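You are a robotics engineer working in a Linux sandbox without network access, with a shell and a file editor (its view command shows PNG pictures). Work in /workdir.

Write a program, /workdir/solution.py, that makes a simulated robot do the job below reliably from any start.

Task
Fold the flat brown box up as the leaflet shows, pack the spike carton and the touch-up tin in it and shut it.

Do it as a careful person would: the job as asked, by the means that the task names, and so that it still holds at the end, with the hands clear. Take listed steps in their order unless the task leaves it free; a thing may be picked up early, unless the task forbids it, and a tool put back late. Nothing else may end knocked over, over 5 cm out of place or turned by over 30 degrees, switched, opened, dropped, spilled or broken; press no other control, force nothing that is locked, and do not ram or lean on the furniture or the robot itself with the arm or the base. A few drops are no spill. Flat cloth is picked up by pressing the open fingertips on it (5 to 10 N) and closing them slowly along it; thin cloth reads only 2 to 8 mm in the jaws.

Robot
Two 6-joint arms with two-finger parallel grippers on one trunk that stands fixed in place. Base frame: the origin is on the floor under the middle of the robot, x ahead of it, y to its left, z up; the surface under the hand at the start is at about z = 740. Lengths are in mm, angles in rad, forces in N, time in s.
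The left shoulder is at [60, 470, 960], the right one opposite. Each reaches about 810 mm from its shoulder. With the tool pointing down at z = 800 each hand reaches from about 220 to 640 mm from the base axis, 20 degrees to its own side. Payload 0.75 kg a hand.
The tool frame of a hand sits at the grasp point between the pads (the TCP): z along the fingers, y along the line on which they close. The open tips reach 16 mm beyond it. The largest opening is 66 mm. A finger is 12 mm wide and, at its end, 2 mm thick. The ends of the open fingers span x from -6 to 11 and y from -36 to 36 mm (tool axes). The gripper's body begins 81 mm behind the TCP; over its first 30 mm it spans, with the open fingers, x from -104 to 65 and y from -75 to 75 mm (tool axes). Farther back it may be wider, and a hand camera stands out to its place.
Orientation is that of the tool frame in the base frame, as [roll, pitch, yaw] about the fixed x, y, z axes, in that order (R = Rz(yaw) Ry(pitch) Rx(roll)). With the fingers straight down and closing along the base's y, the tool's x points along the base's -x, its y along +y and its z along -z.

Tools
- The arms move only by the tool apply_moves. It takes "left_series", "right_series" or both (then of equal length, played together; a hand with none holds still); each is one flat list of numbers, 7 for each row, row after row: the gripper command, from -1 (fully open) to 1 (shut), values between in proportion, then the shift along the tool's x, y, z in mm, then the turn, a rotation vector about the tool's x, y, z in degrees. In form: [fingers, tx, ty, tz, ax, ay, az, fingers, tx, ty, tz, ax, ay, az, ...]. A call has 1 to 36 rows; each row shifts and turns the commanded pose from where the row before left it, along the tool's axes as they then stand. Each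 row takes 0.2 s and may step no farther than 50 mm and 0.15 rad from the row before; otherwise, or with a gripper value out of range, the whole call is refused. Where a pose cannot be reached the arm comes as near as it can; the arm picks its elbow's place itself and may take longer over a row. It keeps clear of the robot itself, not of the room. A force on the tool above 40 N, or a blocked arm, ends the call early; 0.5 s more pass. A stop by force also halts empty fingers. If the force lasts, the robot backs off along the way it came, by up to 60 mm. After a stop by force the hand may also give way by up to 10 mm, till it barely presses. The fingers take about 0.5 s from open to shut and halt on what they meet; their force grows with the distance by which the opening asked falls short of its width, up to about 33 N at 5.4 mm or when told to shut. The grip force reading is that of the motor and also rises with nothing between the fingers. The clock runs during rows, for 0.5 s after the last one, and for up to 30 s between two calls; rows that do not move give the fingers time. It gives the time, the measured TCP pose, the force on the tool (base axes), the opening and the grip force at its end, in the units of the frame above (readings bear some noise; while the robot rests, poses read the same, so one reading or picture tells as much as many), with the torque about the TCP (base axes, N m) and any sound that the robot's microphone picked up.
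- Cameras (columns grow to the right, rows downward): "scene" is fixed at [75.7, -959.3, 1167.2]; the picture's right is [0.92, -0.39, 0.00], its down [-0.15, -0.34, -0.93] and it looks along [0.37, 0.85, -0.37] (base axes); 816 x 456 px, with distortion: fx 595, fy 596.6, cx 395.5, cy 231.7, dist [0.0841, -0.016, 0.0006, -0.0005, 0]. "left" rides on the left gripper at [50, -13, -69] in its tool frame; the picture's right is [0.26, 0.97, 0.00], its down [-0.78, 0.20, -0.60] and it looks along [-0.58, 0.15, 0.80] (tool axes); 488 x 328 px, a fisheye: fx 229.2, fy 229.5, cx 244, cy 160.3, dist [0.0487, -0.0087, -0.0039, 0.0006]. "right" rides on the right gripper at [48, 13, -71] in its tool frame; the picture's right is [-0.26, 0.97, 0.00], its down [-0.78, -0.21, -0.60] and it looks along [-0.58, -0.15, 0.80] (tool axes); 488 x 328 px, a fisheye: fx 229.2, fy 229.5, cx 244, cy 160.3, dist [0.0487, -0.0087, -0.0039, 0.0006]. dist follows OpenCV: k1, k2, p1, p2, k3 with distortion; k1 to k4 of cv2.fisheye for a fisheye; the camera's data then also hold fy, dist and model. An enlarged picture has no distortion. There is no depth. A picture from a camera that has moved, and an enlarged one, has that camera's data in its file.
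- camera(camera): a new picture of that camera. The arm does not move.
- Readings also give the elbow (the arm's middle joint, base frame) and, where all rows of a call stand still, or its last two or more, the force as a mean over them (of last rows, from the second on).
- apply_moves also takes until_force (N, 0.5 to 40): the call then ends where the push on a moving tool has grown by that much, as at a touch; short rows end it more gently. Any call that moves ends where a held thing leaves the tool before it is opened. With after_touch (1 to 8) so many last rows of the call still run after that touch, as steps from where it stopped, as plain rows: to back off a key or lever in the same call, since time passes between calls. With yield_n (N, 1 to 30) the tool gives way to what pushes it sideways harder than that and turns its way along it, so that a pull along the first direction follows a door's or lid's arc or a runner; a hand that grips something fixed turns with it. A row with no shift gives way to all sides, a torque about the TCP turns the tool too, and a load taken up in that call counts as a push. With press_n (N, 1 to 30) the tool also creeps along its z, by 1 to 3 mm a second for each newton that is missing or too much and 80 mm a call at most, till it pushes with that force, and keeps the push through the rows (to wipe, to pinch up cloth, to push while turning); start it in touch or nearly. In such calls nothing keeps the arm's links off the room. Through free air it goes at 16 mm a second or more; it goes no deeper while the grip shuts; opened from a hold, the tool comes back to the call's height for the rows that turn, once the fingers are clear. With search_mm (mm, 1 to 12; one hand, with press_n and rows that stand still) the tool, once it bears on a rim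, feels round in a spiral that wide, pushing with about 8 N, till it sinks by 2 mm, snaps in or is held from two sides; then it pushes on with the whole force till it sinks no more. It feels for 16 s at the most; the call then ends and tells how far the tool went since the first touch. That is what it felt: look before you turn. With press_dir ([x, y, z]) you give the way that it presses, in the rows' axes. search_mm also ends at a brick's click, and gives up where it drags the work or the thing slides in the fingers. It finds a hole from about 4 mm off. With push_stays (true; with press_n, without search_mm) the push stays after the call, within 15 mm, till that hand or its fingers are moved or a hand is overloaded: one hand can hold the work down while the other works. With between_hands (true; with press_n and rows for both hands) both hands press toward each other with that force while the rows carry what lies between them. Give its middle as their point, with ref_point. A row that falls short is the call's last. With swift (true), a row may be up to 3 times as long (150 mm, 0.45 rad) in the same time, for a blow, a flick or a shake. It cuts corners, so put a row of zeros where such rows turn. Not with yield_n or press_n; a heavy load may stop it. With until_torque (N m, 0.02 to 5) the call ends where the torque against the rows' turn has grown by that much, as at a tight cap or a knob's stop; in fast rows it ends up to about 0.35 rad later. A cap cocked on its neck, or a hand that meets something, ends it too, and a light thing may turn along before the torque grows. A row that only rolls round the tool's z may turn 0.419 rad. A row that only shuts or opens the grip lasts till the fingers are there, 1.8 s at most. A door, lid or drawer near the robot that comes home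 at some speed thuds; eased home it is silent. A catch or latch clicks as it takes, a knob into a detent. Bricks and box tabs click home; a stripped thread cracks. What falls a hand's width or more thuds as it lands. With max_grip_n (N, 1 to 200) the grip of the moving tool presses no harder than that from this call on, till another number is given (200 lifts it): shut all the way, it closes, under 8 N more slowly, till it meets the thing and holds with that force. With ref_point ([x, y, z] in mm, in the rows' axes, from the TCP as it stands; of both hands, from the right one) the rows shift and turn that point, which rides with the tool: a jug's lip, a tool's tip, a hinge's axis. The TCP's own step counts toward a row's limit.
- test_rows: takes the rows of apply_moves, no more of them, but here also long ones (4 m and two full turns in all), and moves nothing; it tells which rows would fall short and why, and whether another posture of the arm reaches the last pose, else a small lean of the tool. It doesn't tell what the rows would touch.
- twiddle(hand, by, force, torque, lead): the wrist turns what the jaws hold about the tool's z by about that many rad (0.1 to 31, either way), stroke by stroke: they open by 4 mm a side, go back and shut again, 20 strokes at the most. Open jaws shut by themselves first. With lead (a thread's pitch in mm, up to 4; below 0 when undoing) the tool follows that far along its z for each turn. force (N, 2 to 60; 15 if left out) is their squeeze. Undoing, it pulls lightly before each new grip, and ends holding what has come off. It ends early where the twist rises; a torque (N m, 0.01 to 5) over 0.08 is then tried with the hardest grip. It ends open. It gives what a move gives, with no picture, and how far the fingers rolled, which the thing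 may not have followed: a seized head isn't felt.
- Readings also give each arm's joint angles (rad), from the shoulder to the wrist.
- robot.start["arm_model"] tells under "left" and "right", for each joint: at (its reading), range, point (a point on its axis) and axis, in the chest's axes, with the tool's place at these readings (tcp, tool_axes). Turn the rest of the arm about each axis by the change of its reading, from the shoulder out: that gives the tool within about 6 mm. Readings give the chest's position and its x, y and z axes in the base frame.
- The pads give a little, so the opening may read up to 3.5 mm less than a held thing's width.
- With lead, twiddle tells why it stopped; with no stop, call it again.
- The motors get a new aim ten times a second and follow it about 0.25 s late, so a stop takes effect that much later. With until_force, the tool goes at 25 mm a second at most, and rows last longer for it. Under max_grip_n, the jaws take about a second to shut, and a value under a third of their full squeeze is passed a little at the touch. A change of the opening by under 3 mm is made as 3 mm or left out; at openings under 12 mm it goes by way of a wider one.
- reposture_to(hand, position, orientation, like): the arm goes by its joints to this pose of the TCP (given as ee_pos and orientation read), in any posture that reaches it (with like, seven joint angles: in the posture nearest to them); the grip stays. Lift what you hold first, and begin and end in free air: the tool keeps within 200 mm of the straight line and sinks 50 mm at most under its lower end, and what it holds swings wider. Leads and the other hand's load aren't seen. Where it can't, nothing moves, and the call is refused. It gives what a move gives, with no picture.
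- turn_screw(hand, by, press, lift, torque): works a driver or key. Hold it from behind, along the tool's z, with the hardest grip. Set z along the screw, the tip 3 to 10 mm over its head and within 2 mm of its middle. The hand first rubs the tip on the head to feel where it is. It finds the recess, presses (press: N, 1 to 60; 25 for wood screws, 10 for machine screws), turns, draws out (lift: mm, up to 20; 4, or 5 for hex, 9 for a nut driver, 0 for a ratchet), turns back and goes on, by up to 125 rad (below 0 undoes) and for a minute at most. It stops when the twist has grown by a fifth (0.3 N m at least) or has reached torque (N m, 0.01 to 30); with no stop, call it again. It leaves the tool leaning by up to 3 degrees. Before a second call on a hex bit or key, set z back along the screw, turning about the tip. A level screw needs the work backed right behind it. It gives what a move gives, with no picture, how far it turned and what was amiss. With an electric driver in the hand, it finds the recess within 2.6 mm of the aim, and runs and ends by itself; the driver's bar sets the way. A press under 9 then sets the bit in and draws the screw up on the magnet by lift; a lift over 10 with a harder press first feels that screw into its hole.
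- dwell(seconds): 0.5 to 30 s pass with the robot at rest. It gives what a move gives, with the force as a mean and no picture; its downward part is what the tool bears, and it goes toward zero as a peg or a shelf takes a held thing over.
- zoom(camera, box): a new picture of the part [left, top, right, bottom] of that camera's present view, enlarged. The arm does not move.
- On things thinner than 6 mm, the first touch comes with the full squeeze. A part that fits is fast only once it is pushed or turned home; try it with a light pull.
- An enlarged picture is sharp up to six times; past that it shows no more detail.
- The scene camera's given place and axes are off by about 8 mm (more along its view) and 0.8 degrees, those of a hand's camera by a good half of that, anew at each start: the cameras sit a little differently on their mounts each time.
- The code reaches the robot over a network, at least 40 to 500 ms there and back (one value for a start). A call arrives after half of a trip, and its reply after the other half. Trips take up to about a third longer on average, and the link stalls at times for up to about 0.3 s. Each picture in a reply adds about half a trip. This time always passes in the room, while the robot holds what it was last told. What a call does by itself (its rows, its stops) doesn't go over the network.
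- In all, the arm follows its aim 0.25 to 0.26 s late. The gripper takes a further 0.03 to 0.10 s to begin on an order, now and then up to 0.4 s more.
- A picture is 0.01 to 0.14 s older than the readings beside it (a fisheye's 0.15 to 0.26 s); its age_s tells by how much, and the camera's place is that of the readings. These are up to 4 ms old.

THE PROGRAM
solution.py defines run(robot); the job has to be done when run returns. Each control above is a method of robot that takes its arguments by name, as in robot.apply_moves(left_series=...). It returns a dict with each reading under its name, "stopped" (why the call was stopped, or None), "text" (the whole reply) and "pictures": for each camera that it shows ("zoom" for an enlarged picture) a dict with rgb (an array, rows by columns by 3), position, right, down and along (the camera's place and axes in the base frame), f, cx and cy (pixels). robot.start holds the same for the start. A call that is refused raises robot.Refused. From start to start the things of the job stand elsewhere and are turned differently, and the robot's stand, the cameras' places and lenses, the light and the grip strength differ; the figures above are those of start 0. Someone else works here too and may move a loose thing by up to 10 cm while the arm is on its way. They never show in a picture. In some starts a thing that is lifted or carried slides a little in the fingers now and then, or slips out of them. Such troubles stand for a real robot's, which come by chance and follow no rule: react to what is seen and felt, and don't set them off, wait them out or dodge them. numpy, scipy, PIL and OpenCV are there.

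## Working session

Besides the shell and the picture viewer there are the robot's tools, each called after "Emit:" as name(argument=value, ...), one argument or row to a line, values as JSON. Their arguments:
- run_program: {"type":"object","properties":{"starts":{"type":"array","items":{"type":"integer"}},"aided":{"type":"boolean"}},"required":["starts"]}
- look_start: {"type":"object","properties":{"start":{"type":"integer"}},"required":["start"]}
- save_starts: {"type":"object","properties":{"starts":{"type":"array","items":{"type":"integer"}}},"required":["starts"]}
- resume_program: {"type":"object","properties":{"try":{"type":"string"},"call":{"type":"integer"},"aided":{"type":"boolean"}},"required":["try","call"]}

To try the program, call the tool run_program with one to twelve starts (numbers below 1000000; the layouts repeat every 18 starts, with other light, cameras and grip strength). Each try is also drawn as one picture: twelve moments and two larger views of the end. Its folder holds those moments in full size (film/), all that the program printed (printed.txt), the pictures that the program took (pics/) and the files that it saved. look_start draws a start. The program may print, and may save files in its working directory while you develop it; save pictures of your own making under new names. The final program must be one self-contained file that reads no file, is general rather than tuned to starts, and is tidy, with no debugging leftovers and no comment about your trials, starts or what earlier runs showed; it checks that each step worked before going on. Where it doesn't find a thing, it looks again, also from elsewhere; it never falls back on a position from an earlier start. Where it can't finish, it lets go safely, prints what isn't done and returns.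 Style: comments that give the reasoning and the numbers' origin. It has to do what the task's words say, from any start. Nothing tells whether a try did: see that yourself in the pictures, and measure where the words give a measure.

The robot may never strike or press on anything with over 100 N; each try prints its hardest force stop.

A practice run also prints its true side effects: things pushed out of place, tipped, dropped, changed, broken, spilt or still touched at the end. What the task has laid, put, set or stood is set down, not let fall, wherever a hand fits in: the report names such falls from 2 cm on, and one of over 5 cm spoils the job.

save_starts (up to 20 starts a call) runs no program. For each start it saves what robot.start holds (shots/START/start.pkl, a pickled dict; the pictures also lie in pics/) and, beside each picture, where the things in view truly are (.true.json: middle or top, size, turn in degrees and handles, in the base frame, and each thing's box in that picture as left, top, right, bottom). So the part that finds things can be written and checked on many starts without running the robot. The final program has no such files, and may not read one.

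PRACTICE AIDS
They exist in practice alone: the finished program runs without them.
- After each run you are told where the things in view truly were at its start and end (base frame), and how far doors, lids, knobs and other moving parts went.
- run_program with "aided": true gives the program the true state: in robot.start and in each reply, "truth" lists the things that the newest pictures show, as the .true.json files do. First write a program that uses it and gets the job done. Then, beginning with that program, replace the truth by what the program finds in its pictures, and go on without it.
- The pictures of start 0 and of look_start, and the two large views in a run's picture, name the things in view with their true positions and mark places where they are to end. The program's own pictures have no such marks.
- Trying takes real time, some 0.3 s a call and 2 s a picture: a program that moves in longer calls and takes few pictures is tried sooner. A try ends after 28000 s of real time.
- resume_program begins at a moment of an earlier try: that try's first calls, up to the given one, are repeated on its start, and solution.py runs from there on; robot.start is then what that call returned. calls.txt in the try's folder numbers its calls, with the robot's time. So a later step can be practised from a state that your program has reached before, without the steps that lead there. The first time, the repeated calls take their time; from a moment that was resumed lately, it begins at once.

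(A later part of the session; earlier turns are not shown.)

```bash
cd /workdir; ls; ls src dev; wc -l src/*.py
```

```text
__pycache__
data
dev
pics
runs
shots
solution.py
src
start0
dev:
arms.py
arms_old.py
base.py
benches.pkl
bm.py
curve.py
dry.py
dry.sh
dry2.py
e1.py
e10.py
e11.py
e12.py
e13.py
e14.py
e15.py
e16.py
e17.py
e18.py
e19.py
e2.py
e20.py
e21.py
e22.py
e23.py
e24.py
e25.py
e26.py
e27.py
e28.py
e29.py
e3.py
e30.py
e31.py
e4.py
e5.py
e6.py
e7.py
e8.py
e9.py
ed.py
ev.py
ev.sh
ev_items.py
evs.py
final.sh
final_v1.py
final_v2.py
geo.py
holds.py
iset.py
iv.py
job.py
job_old.py
last.sh
lg.sh
lib.py
mk.sh
mkset.py
mont.py
off.py
off2.py
plan.py
rc.py
rec.py
s1.pkl
s2.pkl
s3.pkl
s4.pkl
s5.pkl
s6.pkl
show.sh
slides.py
sum.sh
unused.py
vlib.py
vw.py
x1.py
x2.py
x3.py
z_dev.py

src:
a_maths.py
b_arm.py
c_motion.py
d_blank.py
e_vision.py
f_plan.py
g_sight.py
g_sight2.py
h_items.py
i_plan2.py
j_worker.py
k_job.py
l_run.py
   125 src/a_maths.py
    85 src/b_arm.py
   138 src/c_motion.py
   100 src/d_blank.py
   112 src/e_vision.py
   267 src/f_plan.py
   130 src/g_sight.py
   108 src/g_sight2.py
    98 src/h_items.py
   187 src/i_plan2.py
   349 src/j_worker.py
   336 src/k_job.py
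    75 src/l_run.py
  2110 total
```

```bash
cd /workdir; cat src/c_motion.py; cat dev/final.sh dev/mk.sh dev/sum.sh
```

```text
# ---------------------------------------------------------------- moving both arms

class Arms:
    """Turns poses into rows. The joints are soft and sticky, so each command leads its aim by what
    the joints will lag and by what they will give under the load that the hand is to push with.

    Poses and forces, in and out, are true ones in `frame`, which is the box's; `offset` holds how far
    each joint truly stands from its reading."""

    def __init__(self, robot):
        self.robot, self.reply, self.heard = robot, robot.start, ''
        self.frame, self.offset = np.eye(4), {h: np.zeros(6) for h in HANDS}
        self.opening = {h: float(robot.start[h + '_gripper_width']) for h in HANDS}
        self.rest()

    def rest(self):
        """After a stop the robot's commands are where the hands are."""
        self.sent = {h: self.read(h) for h in HANDS}
        self.goal = dict(self.sent)
        self.load = {h: np.zeros(3) for h in HANDS}
        self.drag = {h: np.zeros(6) for h in HANDS}

    def read(self, hand):
        return pose(Rotation.from_euler('xyz', self.reply[hand + '_orientation']).as_matrix(), self.reply[hand + '_ee_pos'])

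    def true(self, hand, T):
        return inv(self.frame) @ bent(hand, T, self.offset[hand])

    def as_read(self, hand, T):
        return bent(hand, self.frame @ T, -self.offset[hand])

    def at(self, hand):
        return self.true(hand, self.read(hand))

    def aim(self, hand):
        return self.true(hand, self.goal[hand])

    def tip(self, hand):
        return tip_of(self.at(hand))

    def force(self, hand):
        """The force that the hand is meant to exert."""
        return self.frame[:3, :3].T @ self.load[hand]

    def width(self, hand):
        return self.reply[hand + '_gripper_width']

    def command(self, hand, load):
        q = joints(hand, self.goal[hand])
        return tool_at(hand, q + STICTION * self.drag[hand] + yielding(hand, q, load))

    def path(self, ways, step, turn, swing):
        """Cuts the ways into rows of (pose, opening); the k-th entries of both hands are reached together."""
        now = {h: (self.goal[h], self.opening[h]) for h in ways}
        rows = []
        for k in range(max(map(len, ways.values()))):
            lines, count = {}, 1
            for h, way in ways.items():
                entry = way[min(k, len(way) - 1)]
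                T, opening = entry if isinstance(entry, tuple) else (None, entry) if np.isscalar(entry) else (entry, now[h][1])
                start, end = now[h][0], now[h][0] if T is None else self.as_read(h, T)
                if swing:
                    ends = joints(h, start), joints(h, end)
                    lines[h] = lambda t, h=h, q=ends: tool_at(h, q[0] + t * (q[1] - q[0]))
                else:
                    lines[h] = lambda t, a=start, b=end: between(a, b, t)
                marks = [lines[h](t) for t in np.linspace(0, 1, 11 if swing else 2)]
                longest = max(apart(a, b, step, turn) for a, b in zip(marks, marks[1:]))
                count = max(count, int(np.ceil((len(marks) - 1) * longest - 1e-6)))
                now[h] = end, opening
            rows += [{h: (lines[h]((i + 1) / count), now[h][1]) for h in ways} for i in range(count)]
        return rows

    def go(self, ways, step=30.0, turn=7.0, hold=0, swing=False, push=None, press=None, along=-UP, free=False, **options):
        """ways: for each hand a list of poses, openings or (pose, opening), or one of these.

        push: the force that a hand is to exert by the end. press: the robot keeps this force `along` a
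        direction by itself. free: the move ends in free air, so what is left of the error is made up
        for in the next move. swing: go by the joints instead of in a straight line."""
        rows = self.path({h: w if isinstance(w, list) else [w] for h, w in ways.items()}, step, turn, swing)
        want = {h: self.frame[:3, :3] @ push[h] if h in (push or ()) else self.load[h] for h in ways}
        pressing = self.frame[:3, :3] @ unit(along) if press else np.zeros(3)
        if press:
            want = {h: w + (press - w @ pressing) * pressing for h, w in want.items()}
            # The robot takes one direction in tool axes for both hands, so two hands get their mean.
            options.update(press_n=press, press_dir=unit(sum(pressing @ self.goal[h][:3, :3] for h in ways)).tolist())
        commands = []
        for k, row in enumerate(rows + rows[-1:] * hold):
            for h, (T, opening) in row.items():
                if not press:
                    self.drag[h] = np.clip(self.drag[h] + (joints(h, T) - joints(h, self.goal[h])) / 0.3, -1, 1)
                self.goal[h], self.opening[h] = T, opening
                self.load[h] = self.load[h] + (want[h] - self.load[h]) / max(len(rows) - k, 1)
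            commands.append({h: (self.command(h, self.load[h]), self.opening[h]) for h in row})
        self.send(commands, pressing, options)
        for h in ways:
            off = self.read(h)[:3, 3] - self.goal[h][:3, 3]
            if press:
                self.goal[h] = moved(self.goal[h], (off @ pressing) * pressing)
                self.sent[h] = self.command(h, self.load[h])
            elif free:
                self.sent[h] = moved(self.sent[h], off)

    def send(self, commands, pressing, options):
        carrying, slips = options.pop('carrying', False), 0
        while commands:
            series, played, before = {h + '_series': [] for h in commands[0]}, [], dict(self.sent)
            while commands and len(played) < 36:
                parts = int(max(apart(self.sent[h], T, 46, 8.2) for h, (T, _) in commands[0].items())) + 1
                for h, (T, opening) in commands[0].items():
                    T, R = between(self.sent[h], T, 1 / parts), self.sent[h][:3, :3]
                    shift, self.sent[h] = T[:3, 3] - self.sent[h][:3, 3], T
                    shift -= (shift @ pressing) * pressing
                    grip = float(np.clip(1 - 2 * opening / OPEN, -1, 1))
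                    series[h + '_series'] += [grip, *(R.T @ shift).tolist(), *rotvec(R.T @ T[:3, :3]).tolist()]
                played.append(commands.pop(0) if parts == 1 else commands[0])
            try:
                self.reply = self.robot.apply_moves(**series, **options)
            except self.robot.Refused as refusal:
                self.rest()
                self.sent = before
                raise Trouble(refusal) from refusal
            self.heard += ' '.join(re.findall(r'heard: (.*)', self.reply['text']))
            why = self.reply['stopped'] or ('out of reach' if 'out of reach' in self.reply['text'] else None)
            if not why:
                continue
            row, slips = re.search(r'row (\d+)', why), slips + 1
            if 'left the tool' not in why or carrying or not row or slips > 5:
                self.rest()
                raise Trouble(why)
            # Card that slides out from between the fingers counts as a lost load. Nothing is wrong then,
            # but the stop has taken the push off both hands, so that is put back before going on.
            self.sent = {h: self.read(h) for h in HANDS}
            idle = {h: (self.command(h, 0.85 * self.load[h]), self.opening[h]) for h in HANDS if not pressing.any()}
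            commands = played[int(row[1]) - 1:] + commands
            commands = [{**idle, **each} for each in commands[:1] + commands]

#!/bin/bash
# final.sh: the clean program -> solution.py
cd /workdir; python3 - <<'P'
import glob,re
s=''.join(open(f).read() for f in sorted(glob.glob('src/[a-z]_*.py')))
s=s.replace("    def note(self, *words):\n        pass\n\n","")
s=re.sub(r"except (\w+) as trouble:\n( +)self\.note\([^\n]*\n(?!\2)",r"except \1:\n\2pass\n",s)
s=re.sub(r"(?m)^ +self\.note\(.*\n","",s)
assert 'note(' not in s
open('solution.py','w').write(s)
P
python3 -m py_compile solution.py; wc solution.py
#!/bin/bash
# mk.sh ["python for CFG.update(...)"] [extra dev file]: src/* plus dev parts -> solution.py
cd /workdir; cat src/[a-z]_*.py dev/z_dev.py dev/x3.py $2 > solution.py; echo "CFG.update($1)" >> solution.py; python3 -m py_compile solution.py
#!/bin/bash
# sum.sh RUN: one line per start
for d in $(ls -d /workdir/runs/$1_*/ | sort -V); do echo -n "$(basename $d): "; grep -E "====|trouble|^end|Error|Trouble:|^RESULT|lost|stuck|moved" $d/log.txt | sed -E 's/ +t=[0-9]+ real=[0-9]+$//; s/^[0-9]+ ==== //; s/ \|.*//; s/\(the readings.*//; s/ side//; s/back ear/be/; s/front ear/fe/; s/spike //; s/touch-up //; s/stopped in row [0-9]+ //; s/the force on the tool passed its limit at//' | cut -c1-90 | tr '\n' ';'; echo; done
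```

```bash
cd /workdir; dev/final.sh; cat src/j_worker.py
```

```text
  2052  15569 113631 solution.py

# ---------------------------------------------------------------- looking and getting about

NO_FORCE = np.zeros(3)


class Worker:
    """What all steps share: the state of the box, looking, moving between places, holding the card down."""

    def __init__(self, robot):
        self.arms = Arms(robot)
        self.sight = Sight(robot, self.arms)
        self.go, self.aim, self.tip = self.arms.go, self.arms.aim, self.arms.tip
        self.angles, self.expected = dict.fromkeys(PANELS, 0.0), {}     # as last seen; as the step under way should leave them
        self.items, self.fixtures, self.bench = {}, np.zeros((0, 3)), None
        self.tried, self.pressed, self.laid = 0, False, None

    @property
    def B(self):
        return self.arms.frame

    def note(self, *words):
        pass

    def things(self, but=None):
        """Points of all that stands on the bench beside the box."""
        return np.vstack([self.fixtures] + [xf(T, ITEM_POINTS[name]) for name, T in self.items.items() if name != but])

    def guesses(self):
        """How the box may stand: as the step under way should leave it, or as it was.

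        Once the back wall's crease is bent, it may also have rocked from its floor onto its lid, or back."""
        guesses = [{**self.angles, **self.expected}] * bool(self.expected) + [dict(self.angles)]
        return guesses + [{**a, 'floor': a['back'], 'back': a['floor']} for a in guesses if 10 < a['floor'] + a['back'] < 60]

    def obstacles(self, but=None):
        return np.vstack([xf(self.B, card(angles)) for angles in (self.angles, self.guesses()[0])] + [self.things(but)])

    # ---- looking

    def survey(self, shift):
        """Both hands look from high above the bench, and so does the scene camera."""
        views, points = [], self.obstacles() + 25 * UP
        for tip, toward, tilt, closing in SURVEY:
            goals = {}
            for h, flip in zip(HANDS, np.array([[1, 1, 1], [1, -1, 1]])):
                T = tip_pose((tip + shift) * flip + TABLE * UP, lean(toward * flip[:2], tilt), closing * flip[[1, 0, 2]])
                goals[h] = self.over(h, inv(self.B) @ T, points, 250), OPEN
            self.go(goals, swing=True, step=40, hold=1)
            views += [self.sight.view(h) for h in HANDS]
        return views + [self.sight.view('scene')]

    def best_fit(self, views, starts):
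        """The best fit of the box near any of these (angles, place)."""
        fits = []
        for angles, place in starts:
            grid = [value + np.arange(-3, 4) * step for value, step in zip(place, (10, 10, 3))]
            self.sight.expect(search_box(self.sight.placed(views, self.sight.x), angles, *grid), 20, 5)
            fits.append(self.sight.fit(views, angles, FAR))
        return max(fits, key=lambda fit: fit.share)

    def find_items(self, views):
        """Searches the whole bench. An item that does not show keeps its last place, but only as one to keep clear of."""
        found = {name: locate_item(views, name) for name in (CARTON, TIN)}
        self.note('items', *found.values())
        self.items.update({name: T for name, T in found.items() if T is not None})

    def glance(self, hand):
        """One picture brings the box's place and that hand's errors up to date."""
        views = [self.sight.view(hand)]
        self.sight.loosen(1, 0.3)
        fit = self.sight.fit(views, self.angles)
        self.note('look', hand, fit)
        if fit.count > 20 and fit.share < 0.72 - 0.04 * self.tried or apart(self.B, on_table(*fit.x[BOX]), 14, 4) > 1:
            raise Trouble('the box is not where it was')
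        self.sight.accept(fit, views)

    def measure(self, views, reaches):
        """Finds the box's place and the angles in doubt; all angles, if those don't explain the pictures.

        A right model has 0.85 of its outline found or more, one that is 20 mm off about half."""
        guesses = self.guesses()
        fit = max((self.sight.fit(views, angles, reaches) for angles in guesses), key=lambda fit: fit.share)

        def reading(names):
            likeness = Likeness(self.sight.placed(views, fit.x), on_table(*fit.x[BOX]), self.bench)
            return self.sight.fit(views, likeness.best_angles(guesses, names), start=fit.x)

        unsure = {name for guess in guesses for name in PANELS if name in self.expected or guess[name] != self.angles[name]}
        if unsure:
            fit = reading(unsure)
        if fit.share < 0.8:
            self.note('look', 'first', fit)
            fit = max(fit, reading(PANELS), key=lambda each: each.share - 0.15 * (each is not fit))
        self.note('look', 'all', fit)
        if fit.share < 0.7 or fit.count < 100:
            raise Trouble('the box is not where it was')
        self.sight.accept(fit, views)
        self.angles.update({name: float(angle) if abs(angle) > 2.5 else 0.0 for name, angle in fit.angles.items()})
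        self.expected = {}

    def inspect(self, mm=4.0, deg=1.5):
        """Looks at what came of a step, from both ends of the box, which shows between the open fingers.

        mm, deg: how far the box may be from where it is thought to be."""
        where = placed(self.guesses()[0])
        middle = np.mean([xf(where[name], SPREAD[name]).mean(0) for name in self.expected or ['floor']], 0)
        x, y = np.clip(xf(self.B, [0, middle[1], 0])[:2], (350, -110), (420, 110))
        points, goals = self.obstacles(), {}
        for hand, side in zip(HANDS, (1, -1)):
            T = inv(self.B) @ tip_pose([x, y + 165 * side, TABLE + 160], -UP, [side, 0, 0])
            goals[hand] = self.over(hand, T, points, 130), OPEN
        self.travel(goals, 25)
        views = [self.sight.view(name) for name in (*HANDS, 'scene')]
        self.sight.loosen(mm, deg)
        self.measure(views, FAR if mm > 8 else NEAR)
        self.watch(views)

    def watch(self, views):
        """Whether someone has moved an item, by up to 100 mm. From afar its place is good to about 15 mm only."""
        found = {name: locate_item(views, name, T[:3, 3], 112) for name, T in self.items.items()}
        found = {name: T for name, T in found.items() if T is not None and np.linalg.norm((T - self.items[name])[:2, 3]) > 22}
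        self.note('moved' if found else '', *found, *found.values())
        self.items.update(found)
        return bool(found)

    # ---- moving

    def aside(self, hand):
        """A place out of the other hand's way."""
        side = 1 if hand == 'left' else -1
        return inv(self.B) @ tip_pose([370, 330 * side, TABLE + 190], lean([1, 0], 5), [140 * side, 310, 0])

    def over(self, hand, T, points, within):
        """The pose T, lifted clear of what stands within that distance, and drawn in if that is out of reach."""
        tip = tip_of(self.B @ T)
        top = points[np.linalg.norm(points[:, :2] - tip[:2], axis=1) < within, 2].max(initial=TABLE + 25)
        inward = self.B[:3, :3].T @ unit((SHOULDER[hand] - tip) * [1, 1, 0])
        tries = [moved(rise(T, max(0, top + 40 - tip[2])), k * inward) for k in range(0, 61, 10)]
        return max(tries, key=lambda P: min(ease(hand, self.B @ P), 4))

    def clearance(self, way, openings, points):
        """The least margin along a list of poses for both hands, which are passed by the joints."""
        worst = 99.0
        for a, b in zip(way, way[1:]):
            balls = {}
            for h in HANDS:
                ends = joints(h, self.B @ a[h]), joints(h, self.B @ b[h])
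                balls[h] = body(h, np.array([tool_at(h, q) for q in np.linspace(*ends, 9)[1:]]), openings[h])
                if a[h] is not b[h]:
                    worst = min(worst, room(balls[h]).min(), gap(balls[h], points).min(), balls[h][:, 0, 2].min() - TABLE - 30)
            worst = min(worst, *(gap(left, right) - 5 for left, right in zip(*balls.values())))
        return worst

    def travel(self, goals, higher=0):
        """Lifts the hands and swings them over their goals, which are (pose, opening)."""
        points, here = self.obstacles() + higher * UP, {h: self.aim(h) for h in HANDS}
        openings = {h: goals[h][1] if h in goals else self.arms.opening[h] for h in HANDS}
        mix = lambda left, right: {'left': left['left'], 'right': right['right']}
        best = -999.0, None
        for within in 90, 250:
            a, b, c = ({h: self.over(h, where(h), points, within) if h in goals else here[h] for h in HANDS}
                       for where in (here.get, lambda h: goals[h][0], self.aside))
            for way in [a, b], [a, mix(b, a), b], [a, mix(a, b), b], [a, mix(c, a), mix(c, b), b], [a, mix(a, c), mix(b, c), b], [a, c, b]:
                if best[0] < 8:
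                    best = max(best, (self.clearance(way, openings, points), way), key=lambda entry: entry[0])
        self.note('travel', best[0])
        first, *rest = best[1]
        if any(apart(first[h], here[h], 1, 1) > 1 for h in goals):
            self.go({h: first[h] for h in goals}, push=dict.fromkeys(goals, NO_FORCE), step=20)
        self.go({h: [(poses[h], openings[h]) for poses in rest] for h in goals}, swing=True, step=40, hold=1)

    def reach(self, goals, *eyes):
        """Travels, looks with these hands' cameras to aim anew, and lowers the hands onto their goals."""
        self.travel({h: (T, OPEN if h in eyes else opening) for h, (T, opening) in goals.items()})
        for hand in eyes:
            self.glance(hand)
        self.go({h: [opening] * 2 * (opening != self.arms.opening[h]) + [T] for h, (T, opening) in goals.items()}, step=20, free=True)

    def settle(self, hand, T):
        """Goes to T and corrects till the fingertips are within 2 mm of it."""
        for _ in range(4):
            self.go({hand: T}, step=12, hold=1, free=True)
            if np.linalg.norm((self.tip(hand) - tip_of(T)) * [1, 1, 0.4]) < 2:
                break

    def hold(self, hand, force):
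        """Comes down gently, then presses the card onto the bench."""
        self.go({hand: self.aim(hand)}, press=3, hold=6)
        self.go({hand: [self.aim(hand)] * 6}, press=force, hold=6)
        self.note('hold', hand)

    def release(self, hand):
        """Takes off the sideways push first and the weight slowly, or the fingertip would drag the card."""
        self.go({hand: [self.aim(hand)] * 2}, push={hand: self.arms.force(hand) * UP})
        self.go({hand: [rise(self.aim(hand), z) for z in (1, 2, 3, 4, 6, 8)]}, push={hand: NO_FORCE})
        self.go({hand: rise(self.aim(hand), 30)}, step=10, free=True)

    def trace(self, hand, keys, **options):
        """One call for each key pose, so that the card has time to give."""
        for key in keys:
            self.go({hand: key}, **options)
            self.note('.', hand)

    # ---- moving the box and the items

    def slide(self, to):
        """Presses on the flat card with 8 N a hand, at which the fingertips just hold, and takes it along."""
        plan = plan_slide(self.B, self.angles, self.things(), to, self.bench)[1]
        if not plan:
            raise Trouble('the box is out of reach')
        (spots, to), B = plan, self.B
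        self.note('slide', place_of(to), *[spot[:2] for spot, _ in spots.values()])
        at = lambda h, P: inv(B) @ pose(spots[h][1], xf(P, spots[h][0]) - TIP * spots[h][1][:, 2])
        self.reach({h: (rise(at(h, B), 12), SHUT) if h in spots else (self.aside(h), OPEN) for h in HANDS}, next(iter(spots)))
        if not self.tried and self.watch([self.sight.view(name) for name in (*HANDS, 'scene')]):
            raise Trouble('an item has been moved')
        self.go({h: self.aim(h) for h in spots}, press=3, hold=5)
        self.go({h: [self.aim(h)] * 3 for h in spots}, press=8, hold=4)
        off = {h: np.r_[(self.tip(h) - tip_of(at(h, B)))[:2], (self.aim(h) - at(h, B))[2, 3]] for h in spots}
        for shares in (0.17, 0.33), (0.5, 0.67), (0.83, 1):
            self.go({h: [moved(at(h, gliding(B, to, share)), off[h]) for share in shares] for h in spots},
                    push={h: 3 * unit(tip_of(at(h, to)) - tip_of(at(h, B)) + 1e-6) for h in spots}, step=8, press=8)
            self.note('slid', *spots)
        lag = {h: (tip_of(self.aim(h)) - self.tip(h)) * [1, 1, 0] for h in spots}
        if max(map(np.linalg.norm, lag.values())) > 4:
            self.go({h: moved(self.aim(h), lag[h]) for h in spots}, step=4, hold=2, press=8)
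        here = {h: moved(self.aim(h), self.tip(h) - tip_of(self.aim(h))) for h in spots}
        self.go({h: [rise(here[h], z) for z in (2, 4, 8)] for h in spots}, push=dict.fromkeys(spots, NO_FORCE), step=14)
        self.go({h: rise(here[h], 40) for h in spots}, step=14, free=True)
        self.sight.suppose(self.B @ inv(B) @ to)
        self.inspect(15, 5)

    def in_tray(self, name):
        return abs((inv(self.B) @ self.items[name])[:2, 3]).max() < 75

    def under_lid(self, name):
        x, y, _ = xf(inv(self.B) @ self.items[name], ITEM_POINTS[name]).T
        return self.angles['back'] > 10 and ((abs(x) < 100) & (y > 85) & (y < 245)).any()

    def see_item(self, name, hand, within):
        """Looks for an item near its last place with a hand's camera."""
        found = locate_item([self.sight.view(hand)], name, self.items[name][:3, 3], within)
        self.note('item', name, found)
        if found is None:
            raise Trouble(f'the {name} is not where it was')
        moved_by, self.items[name] = np.linalg.norm((found - self.items[name])[:2, 3]), found
        return moved_by

    def carry(self, name, targets):
        """Takes an item to one of the targets (base frame) and sets it down."""
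        width = ITEM_WIDTH[name]
        for _ in range(3):
            plan = plan_carry(name, self.items[name], targets, self.obstacles(name))[1]
            if not plan or self.under_lid(name):
                raise Trouble(f'the {name} is out of reach')
            hand, grip, way = plan
            self.note('carry', name, hand, place_of(way[-1]))
            # From any higher, a leaning hand would have the item beyond the rim of its picture.
            above = inv(self.B) @ rise(way[0] @ grip, 65)
            self.travel({hand: (above, OPEN), OTHER[hand]: (self.aside(OTHER[hand]), OPEN)})
            self.settle(hand, above)
            before = self.items[name]
            if self.see_item(name, hand, 120) < 15 and (name == TIN or apart(before, self.items[name], 99, 8) < 1):
                break
        change = lambda: self.items[name] @ inv(before) if name == CARTON else pose(np.eye(3), (self.items[name] - before)[:3, 3])
        over = lambda: rise(inv(self.B) @ change() @ way[0] @ grip, 36)
        # The jaws have only 6 mm to spare on either side, so the hand looks again from close by.
        self.settle(hand, over())
        if self.see_item(name, hand, 30) > 15:
            raise Trouble(f'the {name} has moved')
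        self.settle(hand, over())
        tools = [inv(self.B) @ T @ grip for T in [change() @ way[0], change() @ way[1], *way[2:]]]
        self.go({hand: rise(tools[0], 4)}, step=6, hold=1)
        # The fingertips feel for what the item lies on, and close just above that.
        self.go({hand: self.aim(hand)}, press=3, hold=6)
        self.note('felt', hand)
        if self.tip(hand)[2] > tip_of(tools[0])[2] + 9:
            raise Trouble(f'a finger has landed on the {name}')
        self.go({hand: rise(self.aim(hand), 1)}, push={hand: NO_FORCE})
        self.go({hand: SHUT}, hold=2, max_grip_n=20)
        self.note('grip', hand)
        if abs(self.arms.width(hand) - width + 1) > 4:
            raise Trouble(f'the {name} is not in the jaws')
        # A press may leave the command 10 mm too deep. The lift measures that, before the item can drag anything along.
        self.go({hand: tools[1]}, step=12, hold=1, carrying=True, free=True)
        self.note('lift', hand)
        self.go({hand: tools[2:-1]}, step=20, carrying=True, free=True)
        self.note('there', hand)
        self.items[name] = way[-1]
        self.go({hand: rise(tools[-1], 3)}, step=8, carrying=True)
        self.go({hand: self.aim(hand)}, press=3, hold=5, carrying=True)
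        self.note('down', hand)
        self.go({hand: [min(width + 10, OPEN)] * 2}, push={hand: NO_FORCE}, max_grip_n=200)
        self.laid = name
        self.go({hand: rise(self.aim(hand), 50)}, step=12, hold=1)
        self.see_item(name, hand, 60)

    def fetch(self, name):
        """Draws an item nearer, by a fingertip on its top, if it can hardly be packed from where it lies."""
        home, start = station('shut', self.B), self.items[name]
        then = lambda place: plan_pack(home, self.angles, self.things(name), name, place, self.items[CARTON])[0]
        if self.in_tray(name) or then(start) > -3:
            return
        slack = slack_chart(taken_up(self.B, 'shut'))
        allowed = lambda place: on_bench(slack, xf(place, ITEM_POINTS[name])).min() > 3 and on_bench(self.bench, place[:3, 3]) > 35
        plan = plan_fetch(name, start, self.obstacles(name), allowed, then)[1]
        if not plan:
            return
        hand, R, spot, shift = plan
        self.note('fetch', name, hand, spot, shift)
        over = lambda p, back: inv(self.B) @ pose(R, p + 10 * UP - (TIP + back) * R[:, 2])
        # From 40 mm back along the fingers the item shows between them.
        self.travel({hand: (over(spot, 40), OPEN), OTHER[hand]: (self.aside(OTHER[hand]), OPEN)})
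        self.settle(hand, over(spot, 40))
        if self.see_item(name, hand, 120) > 25:
            raise Trouble(f'the {name} has moved')
        spot, pull = spot + (self.items[name] - start)[:3, 3], self.B[:3, :3].T @ shift
        self.go({hand: [SHUT] * 3})
        self.settle(hand, over(spot, 0))
        self.go({hand: self.aim(hand)}, press=3, hold=6)
        self.note('felt', hand)
        self.go({hand: moved(self.aim(hand), pull)}, press=5, push={hand: 2 * unit(pull)}, step=6, hold=2)
        self.note('drawn', hand)
        self.items[name] = moved(self.items[name], shift)
        self.release(hand)
        self.go({hand: [OPEN] * 2 + [rise(over(spot + shift, 15), 25)]}, step=12, hold=1, free=True)
        self.see_item(name, hand, 140)

    def make_room(self, first):
        """Parks the items where they are out of the way of the box at this station and at all later ones."""
        slack = slack_chart(taken_up(self.B, first))
        for name in self.items:
            now = on_bench(slack, xf(self.items[name], ITEM_POINTS[name])).min()
            if now > 3 or self.in_tray(name):
                continue
            # The fingers need room beside each item, and the chart is good to about 10 mm.
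            others = [slack_chart(xf(T, ITEM_POINTS[other])) - 8 for other, T in self.items.items() if other != name]
            space = np.min([slack] + others, 0)
            space[self.bench < 12] = -999
            best = now - 8, None
            for score, place in parking_places(name, self.items[name], space)[:6]:
                targets = [place, place @ pose(rot(UP, 180), 0)] if name == CARTON else [place]
                if score > best[0] and on_bench(slack, xf(place, ITEM_POINTS[name])).min() > now + 8:
                    m = plan_carry(name, self.items[name], targets, self.obstacles(name))[0]
                    best = max(best, (score + 3 * min(m - 4, 0), targets), key=lambda entry: entry[0])
            if best[1]:
                self.note('park', name, best[0], float(now))
                self.carry(name, best[1])
```

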